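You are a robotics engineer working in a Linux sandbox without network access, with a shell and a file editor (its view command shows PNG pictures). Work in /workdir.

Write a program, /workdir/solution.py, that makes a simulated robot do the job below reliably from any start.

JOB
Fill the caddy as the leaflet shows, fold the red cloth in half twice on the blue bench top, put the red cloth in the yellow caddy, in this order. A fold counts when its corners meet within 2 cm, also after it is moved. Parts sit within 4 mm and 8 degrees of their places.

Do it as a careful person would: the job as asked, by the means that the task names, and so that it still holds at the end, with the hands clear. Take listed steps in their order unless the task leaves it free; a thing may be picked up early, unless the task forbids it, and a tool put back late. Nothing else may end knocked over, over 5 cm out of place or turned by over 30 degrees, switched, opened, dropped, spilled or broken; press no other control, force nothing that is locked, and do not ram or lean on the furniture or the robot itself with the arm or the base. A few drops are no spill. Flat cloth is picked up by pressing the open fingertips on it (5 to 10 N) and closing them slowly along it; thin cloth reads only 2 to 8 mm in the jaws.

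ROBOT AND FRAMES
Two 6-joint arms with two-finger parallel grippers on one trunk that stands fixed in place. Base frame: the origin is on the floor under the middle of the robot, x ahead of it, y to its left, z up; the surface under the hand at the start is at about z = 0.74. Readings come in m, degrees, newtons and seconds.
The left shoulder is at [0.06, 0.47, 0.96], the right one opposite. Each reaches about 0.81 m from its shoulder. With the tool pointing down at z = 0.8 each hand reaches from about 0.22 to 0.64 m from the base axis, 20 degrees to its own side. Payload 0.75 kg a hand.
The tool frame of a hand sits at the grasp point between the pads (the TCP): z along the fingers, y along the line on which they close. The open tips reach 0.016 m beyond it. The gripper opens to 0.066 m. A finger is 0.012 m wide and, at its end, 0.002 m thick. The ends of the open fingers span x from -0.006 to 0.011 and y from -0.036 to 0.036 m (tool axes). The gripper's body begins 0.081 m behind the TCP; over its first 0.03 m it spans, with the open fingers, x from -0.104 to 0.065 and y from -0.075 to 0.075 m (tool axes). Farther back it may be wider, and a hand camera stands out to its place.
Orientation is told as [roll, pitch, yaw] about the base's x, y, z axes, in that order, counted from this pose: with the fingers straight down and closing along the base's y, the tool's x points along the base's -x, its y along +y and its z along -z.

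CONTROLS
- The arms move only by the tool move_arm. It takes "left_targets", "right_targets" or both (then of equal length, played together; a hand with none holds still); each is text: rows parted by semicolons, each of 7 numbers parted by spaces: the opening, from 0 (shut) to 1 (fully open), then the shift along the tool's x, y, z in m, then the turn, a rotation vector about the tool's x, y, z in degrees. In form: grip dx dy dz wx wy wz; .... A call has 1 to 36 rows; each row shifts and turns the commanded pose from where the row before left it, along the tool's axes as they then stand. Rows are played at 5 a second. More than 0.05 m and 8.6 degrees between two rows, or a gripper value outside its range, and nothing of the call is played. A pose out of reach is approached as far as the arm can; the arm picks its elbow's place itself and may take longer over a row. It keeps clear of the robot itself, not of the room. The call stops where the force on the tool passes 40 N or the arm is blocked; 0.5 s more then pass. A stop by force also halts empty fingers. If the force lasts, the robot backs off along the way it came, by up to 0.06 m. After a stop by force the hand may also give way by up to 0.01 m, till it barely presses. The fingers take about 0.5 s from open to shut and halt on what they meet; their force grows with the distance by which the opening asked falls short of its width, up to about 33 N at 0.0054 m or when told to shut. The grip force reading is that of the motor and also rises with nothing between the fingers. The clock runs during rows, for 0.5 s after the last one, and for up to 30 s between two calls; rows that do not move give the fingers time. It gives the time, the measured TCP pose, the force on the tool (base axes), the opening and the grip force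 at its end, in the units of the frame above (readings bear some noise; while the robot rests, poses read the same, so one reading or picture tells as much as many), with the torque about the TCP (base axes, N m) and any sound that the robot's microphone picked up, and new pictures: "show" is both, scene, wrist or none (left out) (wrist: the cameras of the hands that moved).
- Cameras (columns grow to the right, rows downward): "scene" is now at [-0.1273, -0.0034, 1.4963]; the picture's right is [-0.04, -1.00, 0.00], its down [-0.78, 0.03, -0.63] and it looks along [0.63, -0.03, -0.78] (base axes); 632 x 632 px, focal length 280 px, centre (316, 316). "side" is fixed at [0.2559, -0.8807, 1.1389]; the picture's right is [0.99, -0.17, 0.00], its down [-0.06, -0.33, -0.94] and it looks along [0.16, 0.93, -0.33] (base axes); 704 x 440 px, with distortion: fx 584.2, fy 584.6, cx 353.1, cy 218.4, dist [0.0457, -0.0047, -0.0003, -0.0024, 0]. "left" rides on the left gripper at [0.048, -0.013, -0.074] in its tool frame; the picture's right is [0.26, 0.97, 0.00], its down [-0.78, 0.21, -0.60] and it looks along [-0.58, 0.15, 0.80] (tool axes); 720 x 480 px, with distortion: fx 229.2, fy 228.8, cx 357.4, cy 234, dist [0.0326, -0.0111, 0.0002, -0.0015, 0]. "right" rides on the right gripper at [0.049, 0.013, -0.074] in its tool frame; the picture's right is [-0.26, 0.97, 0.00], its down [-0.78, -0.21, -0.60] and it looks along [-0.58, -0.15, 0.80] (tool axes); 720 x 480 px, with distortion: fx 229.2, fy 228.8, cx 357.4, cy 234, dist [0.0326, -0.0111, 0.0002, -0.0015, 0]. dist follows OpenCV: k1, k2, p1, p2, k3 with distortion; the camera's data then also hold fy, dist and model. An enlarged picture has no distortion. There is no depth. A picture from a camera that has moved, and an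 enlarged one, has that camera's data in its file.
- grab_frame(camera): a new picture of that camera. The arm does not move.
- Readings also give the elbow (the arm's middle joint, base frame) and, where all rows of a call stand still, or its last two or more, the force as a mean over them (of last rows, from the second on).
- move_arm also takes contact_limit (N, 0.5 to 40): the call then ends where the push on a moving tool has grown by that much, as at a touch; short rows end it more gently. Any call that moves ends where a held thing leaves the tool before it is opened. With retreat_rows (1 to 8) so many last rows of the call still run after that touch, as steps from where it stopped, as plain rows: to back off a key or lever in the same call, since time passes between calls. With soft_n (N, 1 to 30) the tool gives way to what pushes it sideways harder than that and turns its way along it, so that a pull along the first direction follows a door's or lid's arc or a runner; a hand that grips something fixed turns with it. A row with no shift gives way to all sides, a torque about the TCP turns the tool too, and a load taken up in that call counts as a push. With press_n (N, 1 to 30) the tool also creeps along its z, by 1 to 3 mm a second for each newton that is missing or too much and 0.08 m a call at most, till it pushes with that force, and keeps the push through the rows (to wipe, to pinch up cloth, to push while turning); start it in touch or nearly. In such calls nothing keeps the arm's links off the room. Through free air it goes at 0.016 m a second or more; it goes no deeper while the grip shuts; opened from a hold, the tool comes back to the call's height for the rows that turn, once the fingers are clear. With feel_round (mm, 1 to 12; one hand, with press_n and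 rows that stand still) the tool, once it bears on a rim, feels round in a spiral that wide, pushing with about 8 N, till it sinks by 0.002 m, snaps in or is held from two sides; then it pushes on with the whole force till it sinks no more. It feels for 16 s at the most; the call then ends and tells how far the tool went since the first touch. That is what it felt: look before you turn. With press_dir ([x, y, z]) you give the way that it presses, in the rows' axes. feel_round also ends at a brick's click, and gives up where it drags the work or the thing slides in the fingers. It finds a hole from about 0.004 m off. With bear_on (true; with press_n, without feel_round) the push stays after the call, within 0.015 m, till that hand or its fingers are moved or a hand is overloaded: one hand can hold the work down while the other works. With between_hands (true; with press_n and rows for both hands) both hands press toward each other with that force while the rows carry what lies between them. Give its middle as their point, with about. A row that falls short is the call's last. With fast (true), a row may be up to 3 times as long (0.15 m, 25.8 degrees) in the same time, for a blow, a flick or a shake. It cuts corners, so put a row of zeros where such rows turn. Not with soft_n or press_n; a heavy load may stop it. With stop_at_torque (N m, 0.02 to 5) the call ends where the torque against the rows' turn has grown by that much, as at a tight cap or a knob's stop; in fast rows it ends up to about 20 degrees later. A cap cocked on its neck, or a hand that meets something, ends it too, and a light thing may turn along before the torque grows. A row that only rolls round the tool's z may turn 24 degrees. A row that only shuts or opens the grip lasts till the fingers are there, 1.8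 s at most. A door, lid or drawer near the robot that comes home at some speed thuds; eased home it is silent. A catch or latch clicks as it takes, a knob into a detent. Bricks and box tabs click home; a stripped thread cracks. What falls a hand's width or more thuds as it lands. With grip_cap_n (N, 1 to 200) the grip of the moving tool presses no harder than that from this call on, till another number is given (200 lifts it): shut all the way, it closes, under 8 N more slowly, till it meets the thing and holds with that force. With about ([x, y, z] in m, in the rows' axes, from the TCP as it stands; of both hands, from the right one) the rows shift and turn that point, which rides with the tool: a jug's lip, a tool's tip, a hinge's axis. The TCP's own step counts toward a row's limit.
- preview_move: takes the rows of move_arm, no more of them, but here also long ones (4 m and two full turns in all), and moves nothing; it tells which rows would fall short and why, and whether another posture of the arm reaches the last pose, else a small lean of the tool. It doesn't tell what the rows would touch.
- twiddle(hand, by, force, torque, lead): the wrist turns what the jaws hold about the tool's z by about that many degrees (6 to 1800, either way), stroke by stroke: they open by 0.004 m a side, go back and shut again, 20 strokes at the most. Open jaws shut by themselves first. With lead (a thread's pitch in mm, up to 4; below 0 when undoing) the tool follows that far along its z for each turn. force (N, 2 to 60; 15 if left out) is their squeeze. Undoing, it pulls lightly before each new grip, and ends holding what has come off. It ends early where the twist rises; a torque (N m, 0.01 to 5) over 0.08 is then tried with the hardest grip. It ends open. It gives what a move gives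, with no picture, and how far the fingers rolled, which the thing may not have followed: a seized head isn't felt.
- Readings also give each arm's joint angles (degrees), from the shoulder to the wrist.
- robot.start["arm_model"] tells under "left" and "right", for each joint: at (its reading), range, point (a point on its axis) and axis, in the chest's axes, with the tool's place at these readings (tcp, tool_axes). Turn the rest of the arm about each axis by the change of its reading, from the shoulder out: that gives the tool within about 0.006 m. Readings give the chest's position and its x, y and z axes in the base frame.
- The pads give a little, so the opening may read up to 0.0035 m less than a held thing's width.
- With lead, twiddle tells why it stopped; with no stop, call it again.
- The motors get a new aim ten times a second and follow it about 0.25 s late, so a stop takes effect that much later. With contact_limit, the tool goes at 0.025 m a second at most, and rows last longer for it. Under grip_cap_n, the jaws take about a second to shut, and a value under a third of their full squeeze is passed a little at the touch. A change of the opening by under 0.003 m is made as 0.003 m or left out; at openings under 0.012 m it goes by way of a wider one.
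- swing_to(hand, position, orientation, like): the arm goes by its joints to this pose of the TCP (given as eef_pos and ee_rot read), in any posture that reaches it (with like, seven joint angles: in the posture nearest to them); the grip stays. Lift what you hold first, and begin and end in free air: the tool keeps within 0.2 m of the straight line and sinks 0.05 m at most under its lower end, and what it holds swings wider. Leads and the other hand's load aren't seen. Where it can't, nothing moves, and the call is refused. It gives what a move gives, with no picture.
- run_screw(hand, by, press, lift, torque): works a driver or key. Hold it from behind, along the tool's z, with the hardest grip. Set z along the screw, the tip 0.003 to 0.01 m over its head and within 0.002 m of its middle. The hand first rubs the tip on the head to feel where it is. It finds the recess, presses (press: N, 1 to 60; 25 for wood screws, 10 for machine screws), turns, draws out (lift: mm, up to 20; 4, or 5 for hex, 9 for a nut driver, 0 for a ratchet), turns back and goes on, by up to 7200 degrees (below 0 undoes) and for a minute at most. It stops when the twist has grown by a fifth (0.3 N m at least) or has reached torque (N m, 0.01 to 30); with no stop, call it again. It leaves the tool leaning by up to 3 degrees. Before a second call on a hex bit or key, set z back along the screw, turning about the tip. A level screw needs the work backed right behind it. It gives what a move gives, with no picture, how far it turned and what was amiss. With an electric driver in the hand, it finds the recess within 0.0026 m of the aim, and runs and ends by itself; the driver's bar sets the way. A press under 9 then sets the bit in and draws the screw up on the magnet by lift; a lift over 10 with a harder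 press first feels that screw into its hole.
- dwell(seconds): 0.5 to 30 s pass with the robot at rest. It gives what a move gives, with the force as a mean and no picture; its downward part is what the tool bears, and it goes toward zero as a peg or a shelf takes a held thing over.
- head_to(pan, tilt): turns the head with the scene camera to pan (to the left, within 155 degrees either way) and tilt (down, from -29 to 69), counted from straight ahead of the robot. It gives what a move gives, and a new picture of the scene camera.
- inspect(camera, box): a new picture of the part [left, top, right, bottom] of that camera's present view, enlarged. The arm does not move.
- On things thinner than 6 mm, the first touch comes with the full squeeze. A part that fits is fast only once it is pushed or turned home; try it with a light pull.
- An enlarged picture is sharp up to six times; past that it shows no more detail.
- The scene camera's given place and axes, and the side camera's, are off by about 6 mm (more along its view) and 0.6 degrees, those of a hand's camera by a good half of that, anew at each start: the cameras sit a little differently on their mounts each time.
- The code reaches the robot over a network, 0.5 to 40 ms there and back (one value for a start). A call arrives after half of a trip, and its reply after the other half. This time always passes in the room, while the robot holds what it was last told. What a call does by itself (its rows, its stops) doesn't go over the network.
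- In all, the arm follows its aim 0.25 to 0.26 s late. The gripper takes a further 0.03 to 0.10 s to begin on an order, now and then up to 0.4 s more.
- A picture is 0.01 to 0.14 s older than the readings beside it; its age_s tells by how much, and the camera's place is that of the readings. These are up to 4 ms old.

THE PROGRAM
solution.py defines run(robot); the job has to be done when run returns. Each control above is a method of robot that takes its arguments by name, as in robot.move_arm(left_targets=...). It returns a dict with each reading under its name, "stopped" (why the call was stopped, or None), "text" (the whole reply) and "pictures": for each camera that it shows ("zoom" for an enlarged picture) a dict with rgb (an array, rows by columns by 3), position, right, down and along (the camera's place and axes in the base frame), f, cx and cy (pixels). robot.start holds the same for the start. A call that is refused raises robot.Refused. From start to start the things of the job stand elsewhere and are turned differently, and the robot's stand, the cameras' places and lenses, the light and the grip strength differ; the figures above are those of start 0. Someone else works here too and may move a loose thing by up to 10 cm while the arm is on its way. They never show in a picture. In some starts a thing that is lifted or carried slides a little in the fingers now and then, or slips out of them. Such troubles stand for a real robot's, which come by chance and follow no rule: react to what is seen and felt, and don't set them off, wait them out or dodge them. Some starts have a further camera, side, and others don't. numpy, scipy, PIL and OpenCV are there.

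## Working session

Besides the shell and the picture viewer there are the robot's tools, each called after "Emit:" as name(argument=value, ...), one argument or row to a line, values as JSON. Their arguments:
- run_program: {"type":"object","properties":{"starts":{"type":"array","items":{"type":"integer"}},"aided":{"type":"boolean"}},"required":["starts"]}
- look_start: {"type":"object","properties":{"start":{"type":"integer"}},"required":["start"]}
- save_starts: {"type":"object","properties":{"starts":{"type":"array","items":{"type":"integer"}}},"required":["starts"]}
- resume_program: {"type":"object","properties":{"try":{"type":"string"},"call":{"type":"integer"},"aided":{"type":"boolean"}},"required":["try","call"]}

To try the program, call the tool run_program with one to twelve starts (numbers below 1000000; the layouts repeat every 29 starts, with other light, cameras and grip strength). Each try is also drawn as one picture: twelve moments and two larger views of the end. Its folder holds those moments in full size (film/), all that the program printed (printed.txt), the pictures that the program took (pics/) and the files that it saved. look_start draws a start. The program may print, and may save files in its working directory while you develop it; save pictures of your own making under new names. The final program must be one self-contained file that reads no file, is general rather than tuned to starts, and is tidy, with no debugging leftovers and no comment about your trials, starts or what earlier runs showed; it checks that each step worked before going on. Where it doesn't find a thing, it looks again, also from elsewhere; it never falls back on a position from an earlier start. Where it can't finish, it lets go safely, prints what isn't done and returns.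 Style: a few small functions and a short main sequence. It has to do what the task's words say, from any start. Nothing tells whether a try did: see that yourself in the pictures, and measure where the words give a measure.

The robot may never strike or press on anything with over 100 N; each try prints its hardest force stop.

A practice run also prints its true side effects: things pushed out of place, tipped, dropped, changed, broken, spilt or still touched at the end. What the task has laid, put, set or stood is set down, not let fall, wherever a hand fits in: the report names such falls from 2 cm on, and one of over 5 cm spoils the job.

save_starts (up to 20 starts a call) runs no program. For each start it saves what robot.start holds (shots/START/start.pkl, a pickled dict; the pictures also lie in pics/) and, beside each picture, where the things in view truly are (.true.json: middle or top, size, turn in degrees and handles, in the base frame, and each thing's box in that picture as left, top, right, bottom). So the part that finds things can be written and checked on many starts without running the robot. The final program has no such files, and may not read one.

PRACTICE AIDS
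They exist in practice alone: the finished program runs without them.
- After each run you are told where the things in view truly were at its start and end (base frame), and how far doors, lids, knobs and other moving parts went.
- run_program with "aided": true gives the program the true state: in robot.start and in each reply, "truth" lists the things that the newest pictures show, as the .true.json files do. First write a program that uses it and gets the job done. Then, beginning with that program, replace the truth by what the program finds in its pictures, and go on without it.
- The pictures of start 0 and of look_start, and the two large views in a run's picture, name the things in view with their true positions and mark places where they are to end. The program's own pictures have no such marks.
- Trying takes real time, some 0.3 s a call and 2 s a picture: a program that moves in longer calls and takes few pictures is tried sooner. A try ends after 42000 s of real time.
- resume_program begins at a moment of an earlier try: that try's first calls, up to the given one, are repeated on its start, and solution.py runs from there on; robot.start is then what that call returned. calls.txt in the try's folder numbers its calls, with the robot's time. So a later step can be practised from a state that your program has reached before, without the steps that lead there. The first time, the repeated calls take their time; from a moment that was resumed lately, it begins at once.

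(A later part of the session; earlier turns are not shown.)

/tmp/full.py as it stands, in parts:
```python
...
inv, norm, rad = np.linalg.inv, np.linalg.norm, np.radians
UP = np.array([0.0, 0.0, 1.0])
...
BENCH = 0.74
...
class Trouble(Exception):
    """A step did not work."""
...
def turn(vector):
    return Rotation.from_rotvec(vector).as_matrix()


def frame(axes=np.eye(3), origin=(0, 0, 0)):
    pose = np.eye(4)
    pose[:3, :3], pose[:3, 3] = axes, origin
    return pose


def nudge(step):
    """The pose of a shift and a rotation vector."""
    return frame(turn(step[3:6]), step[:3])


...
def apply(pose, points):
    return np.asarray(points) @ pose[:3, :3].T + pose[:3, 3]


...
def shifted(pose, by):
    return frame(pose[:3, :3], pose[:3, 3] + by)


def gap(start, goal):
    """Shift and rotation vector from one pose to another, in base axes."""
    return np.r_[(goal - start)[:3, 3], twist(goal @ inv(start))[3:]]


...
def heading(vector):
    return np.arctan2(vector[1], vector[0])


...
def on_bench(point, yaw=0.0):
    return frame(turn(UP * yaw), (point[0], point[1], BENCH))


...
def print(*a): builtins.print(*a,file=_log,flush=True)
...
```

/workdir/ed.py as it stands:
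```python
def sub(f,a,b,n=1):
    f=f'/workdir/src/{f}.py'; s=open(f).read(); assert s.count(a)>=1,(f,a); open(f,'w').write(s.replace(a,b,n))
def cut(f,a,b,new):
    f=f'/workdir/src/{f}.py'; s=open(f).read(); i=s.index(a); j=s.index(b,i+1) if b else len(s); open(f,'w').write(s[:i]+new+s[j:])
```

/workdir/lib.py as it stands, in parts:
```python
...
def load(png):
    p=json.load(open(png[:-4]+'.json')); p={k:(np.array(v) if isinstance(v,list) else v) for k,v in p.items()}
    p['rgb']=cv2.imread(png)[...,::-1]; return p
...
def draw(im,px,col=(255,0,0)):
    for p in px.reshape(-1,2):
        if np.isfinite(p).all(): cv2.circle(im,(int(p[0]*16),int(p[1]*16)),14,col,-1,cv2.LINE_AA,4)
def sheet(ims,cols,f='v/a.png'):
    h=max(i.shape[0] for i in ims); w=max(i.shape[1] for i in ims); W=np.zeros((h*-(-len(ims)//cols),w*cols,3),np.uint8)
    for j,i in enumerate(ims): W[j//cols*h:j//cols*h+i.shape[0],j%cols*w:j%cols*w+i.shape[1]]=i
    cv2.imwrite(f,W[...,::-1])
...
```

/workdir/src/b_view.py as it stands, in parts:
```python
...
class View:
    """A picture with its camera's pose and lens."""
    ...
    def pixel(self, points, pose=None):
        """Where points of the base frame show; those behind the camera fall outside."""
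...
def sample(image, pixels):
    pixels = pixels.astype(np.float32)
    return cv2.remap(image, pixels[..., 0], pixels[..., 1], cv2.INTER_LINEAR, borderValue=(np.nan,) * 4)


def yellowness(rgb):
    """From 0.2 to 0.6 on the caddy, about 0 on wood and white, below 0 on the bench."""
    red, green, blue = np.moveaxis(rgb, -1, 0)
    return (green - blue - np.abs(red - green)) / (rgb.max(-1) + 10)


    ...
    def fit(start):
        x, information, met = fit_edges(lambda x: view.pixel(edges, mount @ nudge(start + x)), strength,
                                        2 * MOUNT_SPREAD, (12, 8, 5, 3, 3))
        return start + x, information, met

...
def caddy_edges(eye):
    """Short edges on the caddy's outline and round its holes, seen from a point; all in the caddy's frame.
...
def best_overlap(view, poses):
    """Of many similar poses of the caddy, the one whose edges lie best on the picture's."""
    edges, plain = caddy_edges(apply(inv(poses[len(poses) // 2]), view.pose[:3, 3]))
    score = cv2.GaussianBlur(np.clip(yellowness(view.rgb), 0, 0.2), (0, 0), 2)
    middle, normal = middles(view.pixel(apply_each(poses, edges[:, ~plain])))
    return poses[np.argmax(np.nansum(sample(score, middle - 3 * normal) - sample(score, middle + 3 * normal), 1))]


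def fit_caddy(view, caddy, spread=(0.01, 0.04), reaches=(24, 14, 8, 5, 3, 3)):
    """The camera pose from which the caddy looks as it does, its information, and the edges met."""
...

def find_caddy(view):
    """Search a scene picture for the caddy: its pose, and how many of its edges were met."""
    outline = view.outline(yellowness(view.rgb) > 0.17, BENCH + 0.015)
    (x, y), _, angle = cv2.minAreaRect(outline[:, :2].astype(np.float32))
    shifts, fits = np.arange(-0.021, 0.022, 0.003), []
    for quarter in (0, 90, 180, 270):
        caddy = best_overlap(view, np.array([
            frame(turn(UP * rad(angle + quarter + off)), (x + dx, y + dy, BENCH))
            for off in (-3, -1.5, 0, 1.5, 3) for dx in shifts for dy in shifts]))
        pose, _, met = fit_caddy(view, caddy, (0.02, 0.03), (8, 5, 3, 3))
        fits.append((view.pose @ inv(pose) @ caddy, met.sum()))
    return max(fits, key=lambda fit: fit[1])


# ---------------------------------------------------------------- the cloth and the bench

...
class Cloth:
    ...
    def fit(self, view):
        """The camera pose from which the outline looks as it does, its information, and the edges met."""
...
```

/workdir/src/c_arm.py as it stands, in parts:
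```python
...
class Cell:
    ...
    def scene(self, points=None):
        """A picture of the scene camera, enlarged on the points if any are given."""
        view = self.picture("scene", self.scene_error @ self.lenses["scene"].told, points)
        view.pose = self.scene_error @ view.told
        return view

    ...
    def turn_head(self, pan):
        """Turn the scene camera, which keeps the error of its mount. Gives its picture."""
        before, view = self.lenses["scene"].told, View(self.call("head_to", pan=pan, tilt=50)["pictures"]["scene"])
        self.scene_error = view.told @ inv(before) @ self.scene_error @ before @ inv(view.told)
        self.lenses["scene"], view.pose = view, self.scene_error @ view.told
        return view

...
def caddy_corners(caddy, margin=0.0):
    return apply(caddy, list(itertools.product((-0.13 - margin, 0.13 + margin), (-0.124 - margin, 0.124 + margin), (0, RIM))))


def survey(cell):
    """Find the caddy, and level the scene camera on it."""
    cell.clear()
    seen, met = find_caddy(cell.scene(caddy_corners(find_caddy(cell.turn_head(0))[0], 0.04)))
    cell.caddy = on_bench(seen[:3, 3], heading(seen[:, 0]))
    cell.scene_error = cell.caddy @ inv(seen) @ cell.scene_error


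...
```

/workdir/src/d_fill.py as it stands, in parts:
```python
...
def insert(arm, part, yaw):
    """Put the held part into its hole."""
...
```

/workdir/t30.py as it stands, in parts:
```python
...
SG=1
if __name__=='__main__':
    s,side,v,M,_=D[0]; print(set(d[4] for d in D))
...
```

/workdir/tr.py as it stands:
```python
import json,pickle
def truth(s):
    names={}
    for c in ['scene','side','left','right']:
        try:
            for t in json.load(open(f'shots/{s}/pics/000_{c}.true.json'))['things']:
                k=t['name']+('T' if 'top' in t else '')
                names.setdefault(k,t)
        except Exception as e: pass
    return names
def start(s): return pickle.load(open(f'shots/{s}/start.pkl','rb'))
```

View /workdir/v/a.png

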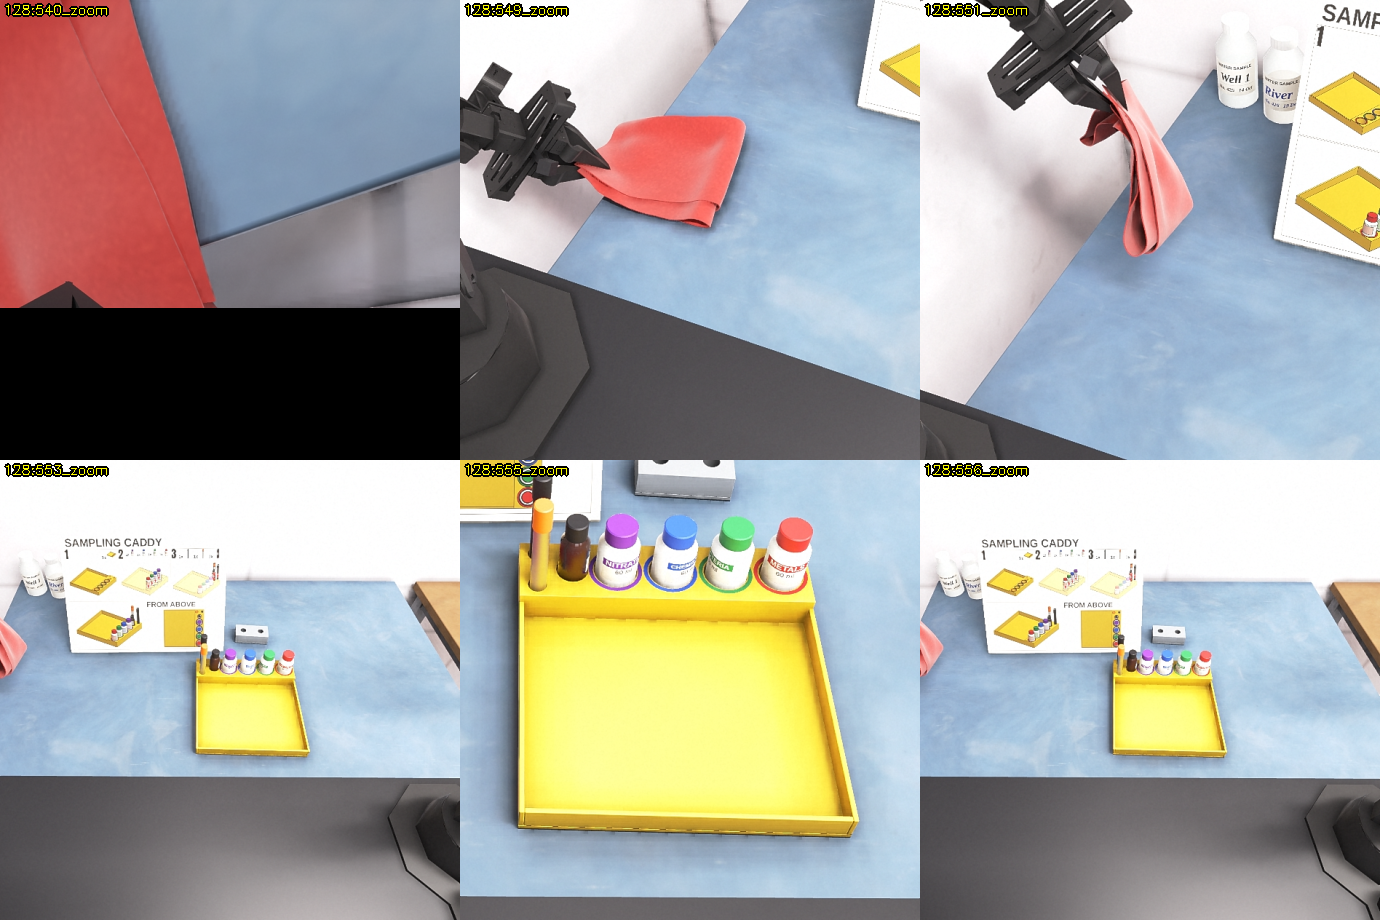

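```bash
cd /workdir && sed -n '1,150p' src/b_view.py; cat lib.py; cat runs/097_start128/pics/555_zoom.json; cat src/e_haul.py
```

```text
# ---------------------------------------------------------------- pictures

MOUNT_SPREAD = np.array([0.0025, 0.0025, 0.0035, 0.004, 0.004, 0.004])   # how far a hand's camera may sit off its place


class View:
    """A picture with its camera's pose and lens."""

    def __init__(self, picture):
        axes = np.c_[picture["right"], picture["down"], picture["along"]]
        self.rgb = cv2.GaussianBlur(picture["rgb"].astype(np.float32), (0, 0), 0.8)
        self.told = frame(Rotation.from_matrix(axes).as_matrix(), picture["position"])
        self.pose = self.told
        self.focal = np.array([picture["f"], picture.get("fy", picture["f"])])
        self.centre = np.array([picture["cx"], picture["cy"]]) - 0.5
        self.dist = np.array(picture.get("dist", np.zeros(5)), float)

    def pixel(self, points, pose=None):
        """Where points of the base frame show; those behind the camera fall outside."""
        local = apply(inv(self.pose if pose is None else pose), points)
        x, y = (np.clip(local[..., i] / np.maximum(local[..., 2], 1e-4), -2.2, 2.2) for i in (0, 1))
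        k1, k2, p1, p2, k3 = self.dist
        r = np.minimum(x * x + y * y, 4)
        return self.centre + self.focal * np.stack(
            [x * k + 2 * p1 * x * y + p2 * (r + 2 * x * x), y * k + p1 * (r + 2 * y * y) + 2 * p2 * x * y], -1)

    def on_plane(self, pixels, height):
        """The points at a given height that show at pixels of an undistorted picture."""
        flat = (pixels - self.centre) / self.focal
        rays = np.insert(flat, 2, 1, axis=-1) @ self.pose[:3, :3].T
        return self.pose[:3, 3] + rays * (height - self.pose[2, 3]) / rays[..., 2:]

    def outline(self, mask, height):
        """The outline of the mask's largest patch, taken to lie at a given height."""
        mask = cv2.morphologyEx(mask.astype(np.uint8), cv2.MORPH_CLOSE, np.ones((3, 3)))
        patches = cv2.findContours(mask, cv2.RETR_EXTERNAL, cv2.CHAIN_APPROX_NONE)[0]
        if not patches:
            raise Trouble("nothing of that colour is in view")
        return self.on_plane(max(patches, key=cv2.contourArea)[:, 0], height)

    def box(self, points):
        """The part of the picture that holds the points."""
        pixels, size = self.pixel(points), np.array(self.rgb.shape[1::-1])
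        low, high = np.clip(pixels.min(0), 0, size), np.clip(pixels.max(0), 0, size)
        half = size / 2 * np.clip(((high - low) / size).max(), 1 / 6, 1)
        middle = np.clip((low + high) / 2, half, size - half)
        return [int(round(v)) for v in np.r_[middle - half, middle + half]]


def sample(image, pixels):
    pixels = pixels.astype(np.float32)
    return cv2.remap(image, pixels[..., 0], pixels[..., 1], cv2.INTER_LINEAR, borderValue=(np.nan,) * 4)


def yellowness(rgb):
    """From 0.2 to 0.6 on the caddy, about 0 on wood and white, below 0 on the bench."""
    red, green, blue = np.moveaxis(rgb, -1, 0)
    return (green - blue - np.abs(red - green)) / (rgb.max(-1) + 10)


def middles(ends):
    """Middle and outward normal of short edges given by the pixels of their two ends."""
    return ends.mean(0), unit((ends[1] - ends[0])[..., ::-1] * [-1, 1])


def fit_edges(project, strength, spread, reaches):
    """Fit a model's edges to a picture.

    project(x) gives the edges' ends in pixels, strength(pixels) the step across them along
    rows of pixels; spread is the prior's deviation of x. Gives x, its information matrix and
    which edges were met.
    """
    x, prior = np.zeros(len(spread)), np.diag(1 / np.square(spread))
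    for reach in reaches:
        middle, normal = middles(project(x))
        steps = np.arange(-reach - 2, reach + 2.1, 0.5)
        step = np.nan_to_num(strength(middle[:, None] + steps[:, None] * normal[:, None]))
        peaks = (step[:, 1:-1] > 1) & (step[:, 1:-1] >= np.maximum(step[:, :-2], step[:, 2:]))
        steps, seen = steps[2:-2], peaks.any(1)
        best = np.argmax(peaks * (step * np.exp(-0.5 * (steps / reach) ** 2))[:, 1:-1], 1) + 1
        before, peak, after = (step[np.arange(len(step)), best + i] for i in (-1, 0, 1))
        fine = 0.25 * np.clip((before - after) / np.minimum(before - 2 * peak + after, -1e-6), -2, 2)
        found = middle + (steps[best] + fine)[:, None] * normal
        for scale in reach / np.array([3, 3, 5, 5]):
            miss, slope = slopes(lambda y: ((project(y).mean(0) - found) * normal).sum(1), x)
            weight = seen / (2 * scale * (1 + (miss / scale) ** 2)) ** 2
            information = slope.T @ (slope * weight[:, None])
            x = x - np.linalg.solve(information + prior, slope.T @ (weight * miss) + prior @ x)
    return x, information, seen & (np.abs(miss) < reaches[-1] / 3)


def fit_fingers(view, mount):
    """The error of a hand camera's mount, from the dark ends of the open fingers; its information; the edges met."""
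    outline = np.array([(0.0167, 0.0509, -0.024), (0.0082, 0.0346, 0.016), (0.0082, 0.033, 0.016),
                        (-0.0017, 0.033, 0.016), (-0.0043, 0.033, 0.002)])
    lines = [np.linspace(a, b, int(norm(b - a) / 0.0015) + 1)[1:-1] for a, b in itertools.pairwise(outline)]
    edges = np.concatenate([[line[:-1], line[1:]] for line in lines], 1)
    edges, bright = np.concatenate([edges, edges[::-1] * [1, -1, 1]], 1), view.rgb.max(2)

    def strength(pixels):
        rows = sample(bright, pixels)
        return (rows[:, 4:] - rows[:, :-4]) / 8

    def fit(start):
        x, information, met = fit_edges(lambda x: view.pixel(edges, mount @ nudge(start + x)), strength,
                                        2 * MOUNT_SPREAD, (12, 8, 5, 3, 3))
        return start + x, information, met

    return max((fit(np.r_[shift, np.zeros(4)]) for shift in itertools.product((-0.005, 0, 0.005), repeat=2)),
               key=lambda fit: fit[2].sum())


# ---------------------------------------------------------------- the caddy

def caddy_edges(eye):
    """Short edges on the caddy's outline and round its holes, seen from a point; all in the caddy's frame.

    The yellow lies to their left. Also tells which of them are rims of plain holes.
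    """
    corners = [(-0.13, -0.124), (0.07, -0.124), (0.13, -0.124), (0.13, 0.124), (0.07, 0.124), (-0.13, 0.124)]
    edges = []
    for a, b in itertools.pairwise(np.insert(corners + corners[:1], 2, 0, axis=1)):
        height = 0 if np.cross(eye - a, b - a)[2] > 0 else RIM if min(a[0], b[0]) > 0 else WALL
        shares = np.arange(0.0035, norm(b - a), 0.007)
        edges += [(a + unit(b - a) * share + UP * height, unit(b - a), False) for share in shares]
    for (x, y, radius), angle in itertools.product(HOLES.values(), rad(np.arange(0, 360, 12))):
        plain = radius < 0.015
        edges.append(([x, y, RIM] + along(angle) * (radius if plain else 0.0227), along(angle - np.pi / 2), plain))
    points, ways, plain = map(np.array, zip(*edges))
    return points + 0.0005 * np.array([-1, 1])[:, None, None] * ways, plain


def best_overlap(view, poses):
    """Of many similar poses of the caddy, the one whose edges lie best on the picture's."""
    edges, plain = caddy_edges(apply(inv(poses[len(poses) // 2]), view.pose[:3, 3]))
    score = cv2.GaussianBlur(np.clip(yellowness(view.rgb), 0, 0.2), (0, 0), 2)
    middle, normal = middles(view.pixel(apply_each(poses, edges[:, ~plain])))
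    return poses[np.argmax(np.nansum(sample(score, middle - 3 * normal) - sample(score, middle + 3 * normal), 1))]


def fit_caddy(view, caddy, spread=(0.01, 0.04), reaches=(24, 14, 8, 5, 3, 3)):
    """The camera pose from which the caddy looks as it does, its information, and the edges met."""
    edges, plain = caddy_edges(apply(inv(caddy), view.pose[:3, 3]))
    edges = apply(caddy, edges)

    def strength(pixels):
        rows = sample(view.rgb, pixels)
        wide = np.pad(rows, ((0, 0), (8, 3), (0, 0)), "edge")
        yellow, red = yellowness(wide), wide[..., 0] + 1
import sys,pickle,glob,json,time
sys.path.insert(0,'/workdir')
exec(open('/workdir/src/a_base.py').read()+open('/workdir/src/b_view.py').read()+open('/workdir/src/b_item.py').read())
from tr import *
np.set_printoptions(precision=2,suppress=True,linewidth=170)
def load(png):
    p=json.load(open(png[:-4]+'.json')); p={k:(np.array(v) if isinstance(v,list) else v) for k,v in p.items()}
    p['rgb']=cv2.imread(png)[...,::-1]; return p
def mk(d):
    v=View.__new__(View); v.rgb=d['rgb'].astype(np.float32); v.pose=v.told=d['pose']; v.focal=d['focal']; v.centre=d['centre']; v.dist=d['dist']; return v
def draw(im,px,col=(255,0,0)):
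    for p in px.reshape(-1,2):
        if np.isfinite(p).all(): cv2.circle(im,(int(p[0]*16),int(p[1]*16)),14,col,-1,cv2.LINE_AA,4)
def sheet(ims,cols,f='v/a.png'):
    h=max(i.shape[0] for i in ims); w=max(i.shape[1] for i in ims); W=np.zeros((h*-(-len(ims)//cols),w*cols,3),np.uint8)
    for j,i in enumerate(ims): W[j//cols*h:j//cols*h+i.shape[0],j%cols*w:j%cols*w+i.shape[1]]=i
    cv2.imwrite(f,W[...,::-1])
PP={p.name:p for p in PARTS}
N={'purple':'purple capped bottle','blue':'blue capped bottle','green':'green capped bottle','red':'red capped bottle','spirit':'small spirit bottle','thermometer':'thermometer case','marker':'black labelling marker'}
def scene_of(s,key='all'):
    d=pickle.load(open(f'runs/004_start{s}/d.pkl','rb')); v=View(d[key]); T=d['T']; t=T['yellow caddy']
    C=frame(turn(UP*rad(t['yaw'])),(*t['centre'][:2],BENCH)); v.pose=fit_caddy(v,C,(.01,.02),(20,14,8,5,3,3))[0]; return v,T,C
S4=(1,2,3,4,6,8,13,15,17,21,23,28)

def kept(run):
    out=[]; f=open(f'runs/{run}/d.pkl','rb')
    while True:
        try: d=pickle.load(f)
        except EOFError: return out
        d['rgb']=cv2.imdecode(d['rgb'],1); out.append(d)
{"position": [-0.1263, 0.0, 1.4976], "right": [0.0001, -1.0, 0.0], "down": [-0.7668, -0.0001, -0.6418], "along": [0.6418, 0.0001, -0.7668], "f": 1539.5, "cx": 11.6, "cy": 182.6, "age_s": 0.14}# ---------------------------------------------------------------- sliding the caddy

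BERTH = on_bench((0.4, -0.16))      # where the left hand reaches the caddy's bay, clear of the parts
PIVOT = frame(origin=(0.06, 0, 0))  # the filled caddy turns most readily about this point
WALL_GRIPS = np.array([             # in the caddy's frame; none leans over the parts
    tip_pose((x, y, 0.013 + 0.008 * np.sin(tilt)), yaw, tilt)
    for xs, ys, yaws, tilts in [([-0.128], (-0.08, 0, 0.06), (90, -90), (0, 15, 30)),
                                ((-0.085, -0.04), (-0.122, 0.122), [0], (0, 15, 30)),
                                ([-0.04], (-0.122, 0.122), [180], [0]), ([-0.08], (-0.122, 0.122), [180], (0, 15))]
    for x, y, yaw, tilt in itertools.product(xs, ys, rad(yaws), rad(tilts))])


def find_clutter(cell):
    """Points of the bench that something other than the filled caddy covers."""
    view = overview(cell)
    covered = np.float32(colours(view) != "bench")
    own = [caddy_corners(cell.caddy, 0.008), *(corners_round(part, seat(cell.caddy, part), 0.005) for part in PARTS)]
    for points in own:
        cv2.fillConvexPoly(covered, cv2.convexHull(view.pixel(points).astype(np.int32)), 0)
    points = np.array(list(itertools.product(np.arange(0.18, 0.76, 0.01), np.arange(-0.8, 0.3, 0.01), [BENCH])))
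    return points[sample(cv2.blur(covered, (5, 5)), view.pixel(points)[None])[0] > 0.6]


def routes(start, goal):
    """Ways for the caddy, as poses a short step apart: its pivot goes by a third place, and it turns on the way."""
    (first, last), yaw = ((pose @ PIVOT)[:2, 3] for pose in (start, goal)), heading(start[:, 0])
    spin = heading((inv(start) @ goal)[:, 0])
    places = [first, last, *itertools.product((0.42, 0.46, 0.5), (min(first[1], last[1]) - 0.04, (first[1] + last[1]) / 2))]
    spins = [spin] if abs(spin) < rad(140) else [spin, spin - 2 * np.pi * np.sign(spin)]
    for spin, via, share in itertools.product(spins, places, (0, 0.5, 1)):
        stops, steps = np.array([[*first, yaw], [*via, yaw + spin * share], [*last, yaw + spin]]), []
        for a, b in itertools.pairwise(stops):
            steps += list(np.linspace(a, b, int(np.ceil(norm((b - a) / [0.02, 0.02, rad(7)]))), endpoint=False))
        yield np.array([on_bench(step, step[2]) @ inv(PIVOT) for step in steps + [stops[-1]]])


def grip_costs(arm, route):
    """For each step of a route and each wall grip: how hard it wrings the fingers; inf where the arm can't follow."""
    hands = route[:, None] @ WALL_GRIPS
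    points, wrists = hands[..., :3, 3], hands[..., :3, 3] - WRIST * hands[..., :3, 2]
    stretch, outward = norm(wrists - arm.shoulder, axis=-1), unit((wrists - arm.shoulder)[..., :2])
    lean, spin = ((hands[..., :2, 2] * outward).sum(-1), np.cross(hands[..., :3, 1], UP)[..., :2])
    fine = ((0.22 + 0.5 * lean < stretch) & (stretch < 0.575) & ((spin * outward).sum(-1) > np.cos(rad(150)))
            & (np.minimum(points, (points + wrists) / 2)[..., 0] > 0.29))
    weights = apply_each(route, np.array([[[0.04, 0, 0]]]))[0, :, 0]
    shifts, turns = np.diff(weights, axis=0), np.diff(np.unwrap([heading(pose[:, 0]) for pose in route]))
    lengths = np.hypot(norm(shifts, axis=1), 0.1 * turns)[:, None]
    torques = 0.1 ** 2 * turns[:, None] + np.cross(weights[1:, None] - points[1:], shifts[:, None])[..., 2]
    return np.where(fine[1:] & fine[:-1], lengths * (1 + np.abs(lean[1:]) + (torques / lengths / 0.08) ** 4), np.inf)


def plan_haul(arm, route, clutter):
    """The cost of a route with its best grips, the first of these, and the part of the route that it serves."""
    totals, lasts = np.zeros(len(WALL_GRIPS)), np.zeros(len(WALL_GRIPS), int)
    for costs in grip_costs(arm, route)[::-1]:
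        change = totals > totals.min() + 0.5
        totals, lasts = costs + np.where(change, totals.min() + 0.5, totals), np.where(change, 1, lasts + 1)
    swept = (np.abs(apply_each(inv(route), clutter[None])[0, ..., :2]) < 0.145).all(-1).any(0)
    return totals.min() + 0.05 * swept.sum(), WALL_GRIPS[totals.argmin()], route[:lasts[totals.argmin()] + 1]


def haul(cell, goal):
    """Slide the caddy to a pose by its wall."""
    arm, clutter = cell.right, find_clutter(cell)
    for _ in range(8):
        if norm(gap(cell.caddy, goal) / np.repeat([0.02, rad(10)], 3)) < 1:
            return
        cost, grip, route = min((plan_haul(arm, route, clutter) for route in routes(cell.caddy, goal)), key=lambda plan: plan[0])
        print('haul',round(cost,2),len(route),grip[:3,3],np.degrees([heading(grip[:,1])-np.pi/2,np.arccos(-grip[2,2])]).round(),route[-1][:2,3],round(np.degrees(heading(route[-1][:,0])))) #DEV
        if cost == np.inf:
            break
        try:
            slide_by_wall(arm, route @ grip)
        except Trouble as trouble:
            print(f"{trouble}; trying again")
        arm.jaws(0.2, 0.3)
        arm.move(arm.raised(arm.hand(), 0.04), arm.raised(arm.hand(), 0.15), step=0.02)
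        survey(cell)
        caddy_truth(cell,route[-1]) #DEV
    raise Trouble("the caddy doesn't slide to its place")


def slide_by_wall(arm, hands):
    """Pinch the caddy's wall with the first of these poses and go slowly through the others, bearing some weight."""
    arm.swing(arm.raised(hands[0], 0.16))
    arm.jaws(0.3)
    arm.sight(least=40)
    arm.move(arm.raised(hands[0], 0.04))
    arm.settle(arm.raised(hands[0], 0.025), 0.003)
    arm.move(hands[0], step=0.008)
    arm.jaws(0.22, 0.16, 0.1, 0, 0, grip_cap_n=200)
    say(arm,'wall',hands[0]) #DEV
    if not 0.002 < arm.reading("finger_gap") < 0.009:
        raise Trouble("the fingers missed the caddy's wall")
    arm.move(*(shifted(blend(a, b, share), UP * 0.004) for a, b in itertools.pairwise(hands) for share in (1 / 3, 2 / 3, 1)))
    say(arm,'hauled',hands[-1]) #DEV
```

```bash
cd /workdir && cat > t33.py <<'E'
from lib import *
def quarters(view):
    outline = view.outline(yellowness(view.rgb) > 0.17, BENCH + 0.015)
    (x, y), sz, angle = cv2.minAreaRect(outline[:, :2].astype(np.float32))
    shifts, fits = np.arange(-0.021, 0.022, 0.003), []
    for quarter in (0, 90, 180, 270):
        caddy = best_overlap(view, np.array([frame(turn(UP * rad(angle + quarter + off)), (x + dx, y + dy, BENCH)) for off in (-3, -1.5, 0, 1.5, 3) for dx in shifts for dy in shifts]))
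        pose, _, met = fit_caddy(view, caddy, (0.02, 0.03), (8, 5, 3, 3))
        fits.append((view.pose @ inv(pose) @ caddy, met))
    return fits,sz
if __name__=='__main__':
  ims=[]
  for f in sys.argv[1:]:
    v=View(load(f)); fits,sz=quarters(v); print(f,np.round(sz,3))
    for C,met in sorted(fits,key=lambda f:-f[1].sum())[:2]:
        print(C[:3,3].round(3).tolist(),round(np.degrees(heading(C[:,0]))),met.sum(),np.degrees(C[:2,2]).round(1))
        e,pl=caddy_edges(apply(inv(C),v.pose[:3,3])); px=v.pixel(apply(C,e).mean(0)); im=v.rgb.astype(np.uint8).copy(); draw(im,px[met],(255,0,0)); draw(im,px[~met],(0,0,255)); ims.append(im)
    ims.append(np.repeat((np.clip(yellowness(v.rgb)*2,0,1)*255).astype(np.uint8)[...,None],3,2))
  sheet([cv2.resize(i,(500,500),interpolation=cv2.INTER_AREA) for i in ims],3)
E
python3 t33.py runs/097_start128/pics/555_zoom.png
```

```text
runs/097_start128/pics/555_zoom.png [0.26 0.34]
[0.423, -0.166, 0.736] -2 111 [ 0.  -0.1]
[0.413, -0.172, 0.744] 88 74 [-0.  -0.1]
```

View /workdir/v/a.png

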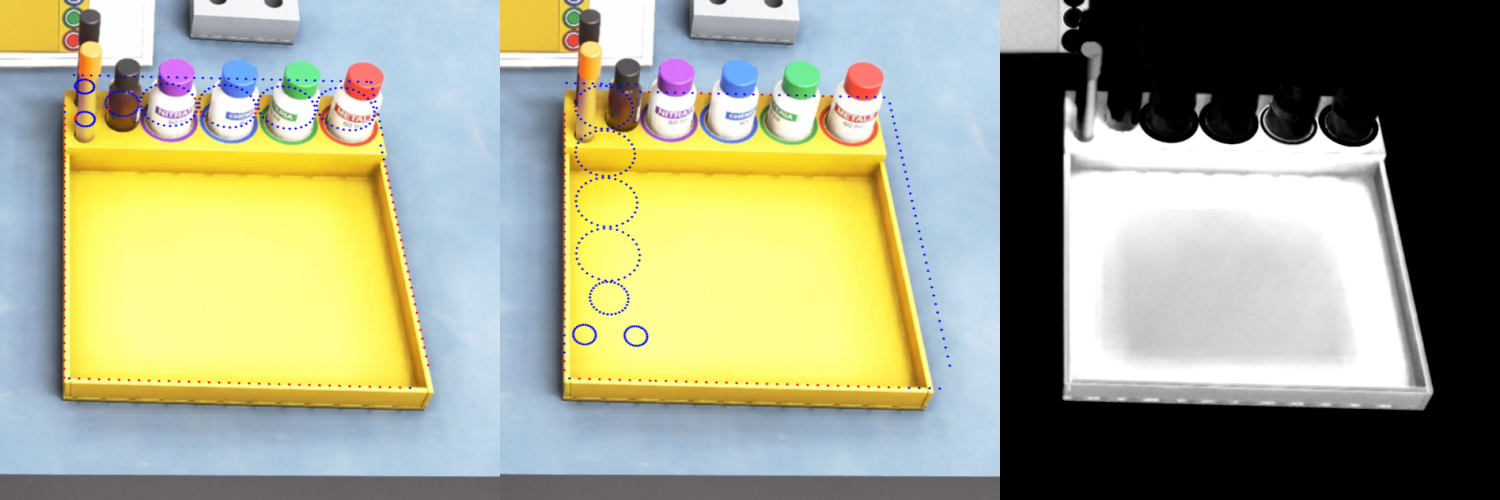

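```bash
cd /workdir && mkdir -p src_old/ctx11 && cp src/[a-g]_*.py src_old/ctx11/ && cat > /tmp/e.py <<'E'
import sys; sys.path.insert(0,'/workdir')
from ed import *
cut('b_view','def find_caddy(view):','# ---------------------------------------------------------------- the cloth and','''def spot_caddy(view):
    """The square of the caddy's size that holds the most yellow of a scene picture, with the least round it."""
    yellow = np.float32(yellowness(view.rgb) > 0.17)
    middle, steps, squares = view.outline(yellow, BENCH).mean(0), np.arange(-0.32, 0.32, 0.004), []
    for yaw in rad(np.arange(0, 90, 1.5)):
        grid = apply(on_bench(middle, yaw), np.stack(np.broadcast_arrays(steps[:, None], steps, 0.015), -1))
        top = np.nan_to_num(sample(yellow, view.pixel(grid)))
        score = cv2.blur(top, (61, 61)) + cv2.blur(top, (65, 65)) - cv2.blur(top, (75, 75))
        squares.append((score.max(), yaw, *grid.reshape(-1, 3)[score.argmax()]))
    _, yaw, *point = max(squares)
    return on_bench(point, yaw)


def find_caddy(view, square):
    """The caddy's pose in a scene picture, near a square that may be turned by any quarter."""
    shifts, fits = np.arange(-0.033, 0.034, 0.003), []
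    for quarter in (0, 90, 180, 270):
        poses = [square @ nudge([0, 0, 0, 0, 0, rad(quarter + off)]) for off in np.arange(-4.5, 5, 1.5)]
        caddy = best_overlap(view, np.array([shifted(pose, (dx, dy, 0)) for pose in poses for dx in shifts for dy in shifts]))
        eye, _, met = fit_caddy(view, caddy, (0.02, 0.03), (8, 5, 3, 3))
        fits.append((view.pose @ inv(eye) @ caddy, met.sum()))
    pose, met = max(fits, key=lambda fit: fit[1])
    if met < 80:
        raise Trouble("the caddy isn't seen")
    return pose


''')
sub('c_arm','''    seen, met = find_caddy(cell.scene(caddy_corners(find_caddy(cell.turn_head(0))[0], 0.04)))
''','''    square = spot_caddy(cell.turn_head(0))
    seen = find_caddy(cell.scene(caddy_corners(square, 0.05)), square)
''')
E
cat ed.py; python3 /tmp/e.py; sed -n '/^def spot_caddy/,/^def redness/p' src/b_view.py | tail -12
cat > t34.py <<'E'
from lib import *
from t33 import quarters
import os
n=0; worst=[]
for d in sorted(d for g in sys.argv[1:] for d in glob.glob(f'runs/{g}')):
    for f in sorted(glob.glob(d+'/pics/*_scene.png')):
        k=int(os.path.basename(f).split('_')[0]); z=f'{d}/pics/{k+1:03d}_zoom.png'
        if not k or not os.path.exists(z): continue
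        j=json.load(open(z[:-4]+'.json'))
        if abs(j['along'][1])>.1 or j['f']<1100 or j['position'][2]<1.4: continue
        v0,v=View(load(f)),View(load(z)); t=time.time(); sq=spot_caddy(v0); t1=time.time()-t
        try: C=find_caddy(v,sq)
        except Trouble as e: print(z,e); continue
        t2=time.time()-t
        met=fit_caddy(v,C,(.003,.005),(3,3,3))[2].sum()
        O,om=max(quarters(v)[0],key=lambda f:f[1].sum()); g=gap(O,C); s=gap(sq,C); n+=1
        worst.append((np.abs(s[:2]).max()*1e3,abs((np.degrees(s[5])+45)%90-45),met,t1,t2))
        if norm(g[:2])>.004 or abs(g[5])>.02: print(z,(g*[1e3,1e3,1e3,57,57,57]).round(1),om.sum(),met)
w=np.array(worst); print(n,'max',w.max(0),'95%',np.percentile(w,95,axis=0),'min',w.min(0))
E
(python3 t34.py '097_start11*' '097_start12[123]' > /tmp/o1 &  python3 t34.py '097_start12[578]' '097_start1[34]*' > /tmp/o2; wait); cat /tmp/o1 /tmp/o2
```

```text
def sub(f,a,b,n=1):
    f=f'/workdir/src/{f}.py'; s=open(f).read(); assert s.count(a)>=1,(f,a); open(f,'w').write(s.replace(a,b,n))
def cut(f,a,b,new):
    f=f'/workdir/src/{f}.py'; s=open(f).read(); i=s.index(a); j=s.index(b,i+1) if b else len(s); open(f,'w').write(s[:i]+new+s[j:])
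        caddy = best_overlap(view, np.array([shifted(pose, (dx, dy, 0)) for pose in poses for dx in shifts for dy in shifts]))
        eye, _, met = fit_caddy(view, caddy, (0.02, 0.03), (8, 5, 3, 3))
        fits.append((view.pose @ inv(eye) @ caddy, met.sum()))
    pose, met = max(fits, key=lambda fit: fit[1])
    if met < 80:
        raise Trouble("the caddy isn't seen")
    return pose


# ---------------------------------------------------------------- the cloth and the bench

def redness(rgb):
runs/097_start116/pics/004_zoom.png [-5.7  2.8  6.4 -0.2  0.4 -0.1] 309 310
19 max [ 23.83   2.28 328.     0.14   2.3 ] 95% [ 23.     1.75 326.2    0.12   2.24] min [  2.2    0.   187.     0.09   1.99]
runs/097_start125/pics/464_zoom.png the caddy isn't seen
runs/097_start128/pics/472_zoom.png [-13.    0.7   1.3   0.6   0.3  -0.1] 77 219
runs/097_start128/pics/555_zoom.png [-18.3   1.2   1.7  -0.1  -0.3   0.1] 111 200
runs/097_start128/pics/594_zoom.png [-14.    0.8   1.2   0.2   0.   -0. ] 80 221
runs/097_start128/pics/609_zoom.png [-13.8   0.7   1.2   0.4  -0.3   0.1] 81 221
runs/097_start130/pics/612_zoom.png the caddy isn't seen
runs/097_start130/pics/625_zoom.png the caddy isn't seen
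26 max [ 23.84   6.74 329.     0.14   2.29] 95% [ 21.72   2.02 325.25   0.12   2.29] min [  0.84   0.01 193.     0.09   2.02]
```

```bash
cd /workdir && python3 t33.py runs/097_start125/pics/464_zoom.png runs/097_start130/pics/612_zoom.png runs/097_start130/pics/625_zoom.png; cat > /tmp/t.py <<'E'
import sys; sys.path.insert(0,'/workdir')
from lib import *
for f in ('runs/097_start125/pics/463_scene.png','runs/097_start130/pics/611_scene.png','runs/097_start130/pics/624_scene.png'):
    s=spot_caddy(View(load(f))); print(s[:3,3].round(3).tolist(),np.degrees(heading(s[:,0])))
E
python3 /tmp/t.py
```

```text
runs/097_start125/pics/464_zoom.png [0.25 0.28]
[0.509, -0.39, 0.735] 154 249 [-0.1  0.3]
[0.502, -0.386, 0.735] -26 86 [0.3 0.4]
runs/097_start130/pics/612_zoom.png [0.27 0.28]
[0.473, -0.321, 0.731] -79 194 [ 0.4 -0.4]
[0.472, -0.321, 0.732] 101 96 [ 0.4 -0.3]
runs/097_start130/pics/625_zoom.png [0.29 0.27]
[0.459, -0.291, 0.733] -89 188 [ 0.1 -0.4]
[0.462, -0.292, 0.732] 91 92 [ 0.4 -0.1]
[0.553, -0.408, 0.74] 63.0
[0.791, -0.042, 0.74] 88.5
[0.801, -0.019, 0.74] 84.0
```

View /workdir/v/a.png

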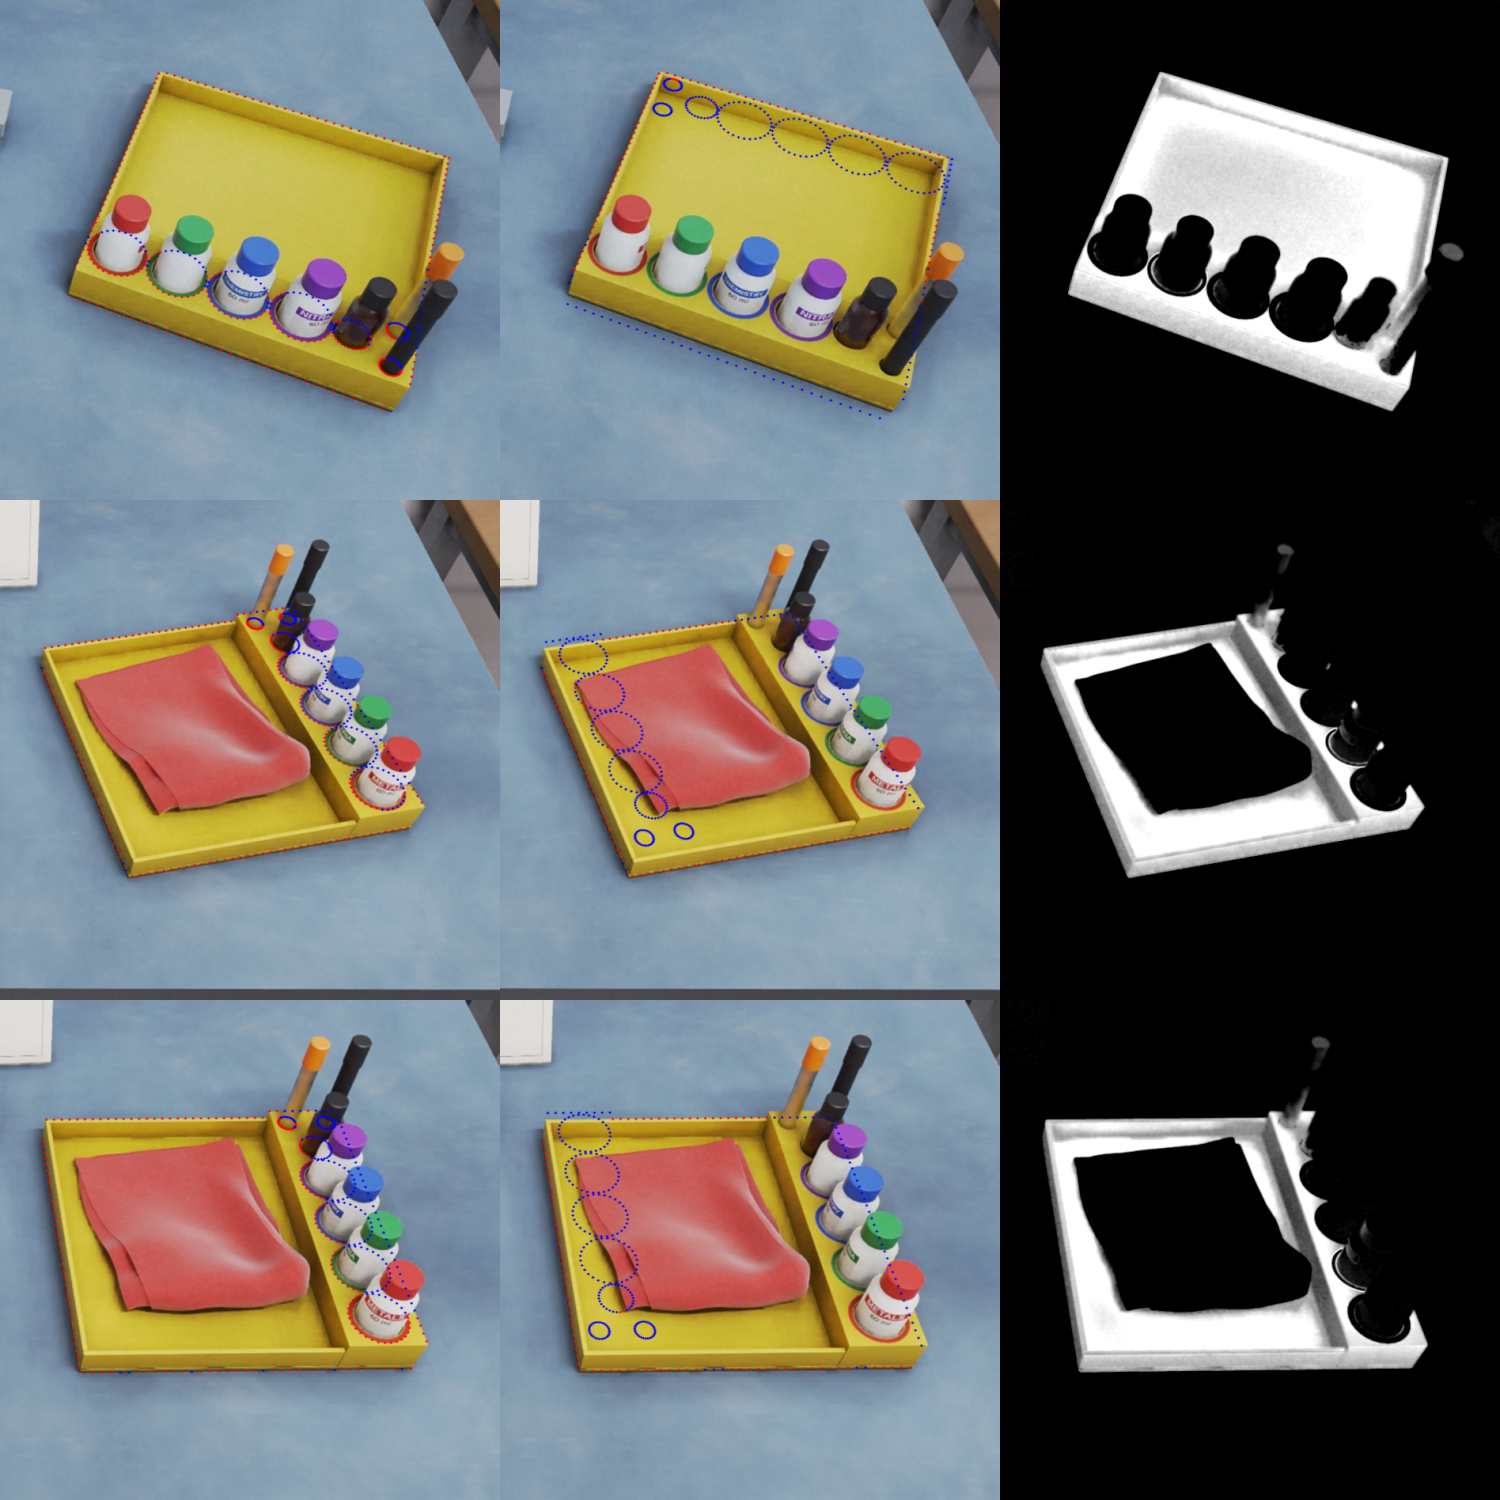

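```bash
cd /workdir && cat > /tmp/e.py <<'E'
import sys; sys.path.insert(0,'/workdir')
from ed import *
cut('b_view','def spot_caddy(view):','    for quarter in (0, 90','''def spot_caddy(view):
    """The square of the caddy's size that best covers a scene picture's largest yellow patch."""
    outline, squares = view.outline(yellowness(view.rgb) > 0.17, BENCH + 0.015), []
    for yaw in rad(np.arange(0, 90, 1.5)):
        plan = on_bench(outline.mean(0), yaw) @ frame(origin=(-0.32, -0.32, 0))
        top = cv2.fillPoly(np.zeros((160, 160), np.float32), [np.int32(apply(inv(plan), outline)[:, :2] / 0.004 + 0.5)], 1)
        _, score, _, place = cv2.minMaxLoc(cv2.blur(top, (57, 57)) + cv2.blur(top, (65, 65)) - cv2.blur(top, (75, 75)))
        squares.append((score, yaw, *apply(plan, np.r_[place, 0] * 0.004)))
    _, yaw, *point = max(squares)
    return on_bench(point, yaw)


def find_caddy(view):
    """Search an enlarged scene picture for the caddy's pose."""
    square, shifts, fits = spot_caddy(view), np.arange(-0.033, 0.034, 0.003), []
''')
sub('c_arm','''    square = spot_caddy(cell.turn_head(0))
    seen = find_caddy(cell.scene(caddy_corners(square, 0.05)), square)
''','''    seen = find_caddy(cell.scene(caddy_corners(spot_caddy(cell.turn_head(0)), 0.05)))
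''')
E
python3 /tmp/e.py; sed -i 's/C=find_caddy(v,sq)/C=find_caddy(v)/; s/s=gap(sq,C)/s=gap(spot_caddy(v),C); s0=gap(sq,C)/; s/met,t1,t2))/met,np.abs(s0[:2]).max()*1e3,t2))/' t34.py
(python3 t34.py '097_start11*' '097_start12[123]' '094_*' > /tmp/o1 &  python3 t34.py '097_start12[578]' '097_start1[34]*' '093_*' '092_*' > /tmp/o2; wait); cat /tmp/o1 /tmp/o2
```

```text
runs/094_start60/pics/626_zoom.png [ 11.9  -9.5 -13.    1.5  -1.3   0.9] 204 110
runs/094_start64/pics/653_zoom.png the caddy isn't seen
runs/094_start64/pics/666_zoom.png the caddy isn't seen
runs/097_start116/pics/004_zoom.png [-5.7  2.8  6.5 -0.2  0.4 -0.1] 309 310
runs/097_start118/pics/566_zoom.png [ 3.1 -1.9  5.8 -0.1  0.6 89.6] 210 117
runs/097_start122/pics/642_zoom.png [  6.7 -24.9   2.5  -0.6   0.3  -0.4] 230 81
runs/097_start122/pics/655_zoom.png the caddy isn't seen
41 max [ 36.59   5.17 330.    35.17   2.39] 95% [ 35.28   3.03 329.    32.53   2.31] min [ 1.51  0.01 81.    1.03  1.99]
runs/097_start125/pics/598_zoom.png [ 11.9 -21.9  -1.1   0.4   0.1   0. ] 228 99
runs/097_start125/pics/624_zoom.png the caddy isn't seen
runs/097_start125/pics/637_zoom.png the caddy isn't seen
runs/097_start127/pics/619_zoom.png [ 4.3 -3.4  3.9  1.2 -0.4 89.7] 195 108
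runs/097_start127/pics/633_zoom.png [  5.7 -14.6  -1.5   0.5  -0.    0.1] 196 99
runs/097_start128/pics/472_zoom.png [-12.8   0.6   1.    0.7   0.2  -0.1] 77 216
runs/097_start128/pics/555_zoom.png [-18.3   1.2   1.7  -0.1  -0.3   0.1] 111 202
runs/097_start128/pics/594_zoom.png [-14.    0.8   1.2   0.2  -0.   -0. ] 80 222
runs/097_start128/pics/609_zoom.png [-13.8   0.7   1.2   0.4  -0.3   0.1] 81 221
45 max [ 33.85   3.76 329.    52.1    2.39] 95% [ 28.03   1.86 322.8   35.32   2.32] min [ 2.75  0.02 99.    1.36  1.99]
```

```bash
cd /workdir && cat > /tmp/e.py <<'E'
import sys; sys.path.insert(0,'/workdir')
from ed import *
cut('b_view','def find_caddy(view):','        eye, _, met = fit_caddy','''def find_caddy(view):
    """Search an enlarged scene picture for the caddy's pose."""
    def best_near(pose, reach, spins):
        shifts = np.arange(-reach, reach + 0.001, 0.003)
        poses = [pose @ frame(turn(UP * rad(spin))) for spin in spins]
        return best_overlap(view, np.array([shifted(pose, (x, y, 0)) for pose in poses for x in shifts for y in shifts]))

    square, fits = best_near(spot_caddy(view), 0.054, np.arange(-6, 7, 1.5)), []
    for quarter in (0, 90, 180, 270):
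        caddy = best_near(square, 0.018, quarter + np.arange(-3, 4, 1.5))
''')
E
python3 /tmp/e.py; 
(python3 t34.py '097_start11*' '097_start12[123]' '094_*' > /tmp/o1 &  python3 t34.py '097_start12[578]' '097_start1[34]*' '09[0-3]_*' '08[5-9]_*' > /tmp/o2; wait); cat /tmp/o1 /tmp/o2
```

```text
runs/094_start59/pics/005_zoom.png [33.  10.9  1.5  0.7 -0.1  0.3] 302 100
runs/094_start64/pics/653_zoom.png [ 6.  -2.4 -4.  -0.2 -0.6  0.5] 199 211
runs/097_start116/pics/004_zoom.png [-5.7  2.8  6.5 -0.2  0.4 -0.1] 309 310
44 max [ 52.18   5.17 330.    52.33   2.71] 95% [ 40.52   3.   329.    42.12   2.57] min [  2.59   0.01 100.     1.03   2.18]
runs/088_start67/pics/004_zoom.png [35.3 -0.6  0.   0.4  0.1  0. ] 329 106
runs/097_start127/pics/633_zoom.png [-4.1  1.7  4.4  0.4  0.1  0. ] 196 203
runs/097_start128/pics/472_zoom.png [-12.8   0.6   1.    0.7   0.2  -0.1] 77 216
runs/097_start128/pics/555_zoom.png [-18.3   1.2   1.7  -0.1  -0.3   0.1] 111 202
runs/097_start128/pics/594_zoom.png [-14.    0.8   1.2   0.2  -0.   -0. ] 80 222
runs/097_start128/pics/609_zoom.png [-13.8   0.7   1.2   0.4  -0.3   0.1] 81 221
91 max [ 45.31   7.8  337.    53.4    2.69] 95% [ 44.72   2.03 328.    53.35   2.66] min [  0.99   0.01 106.     1.01   2.25]
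```

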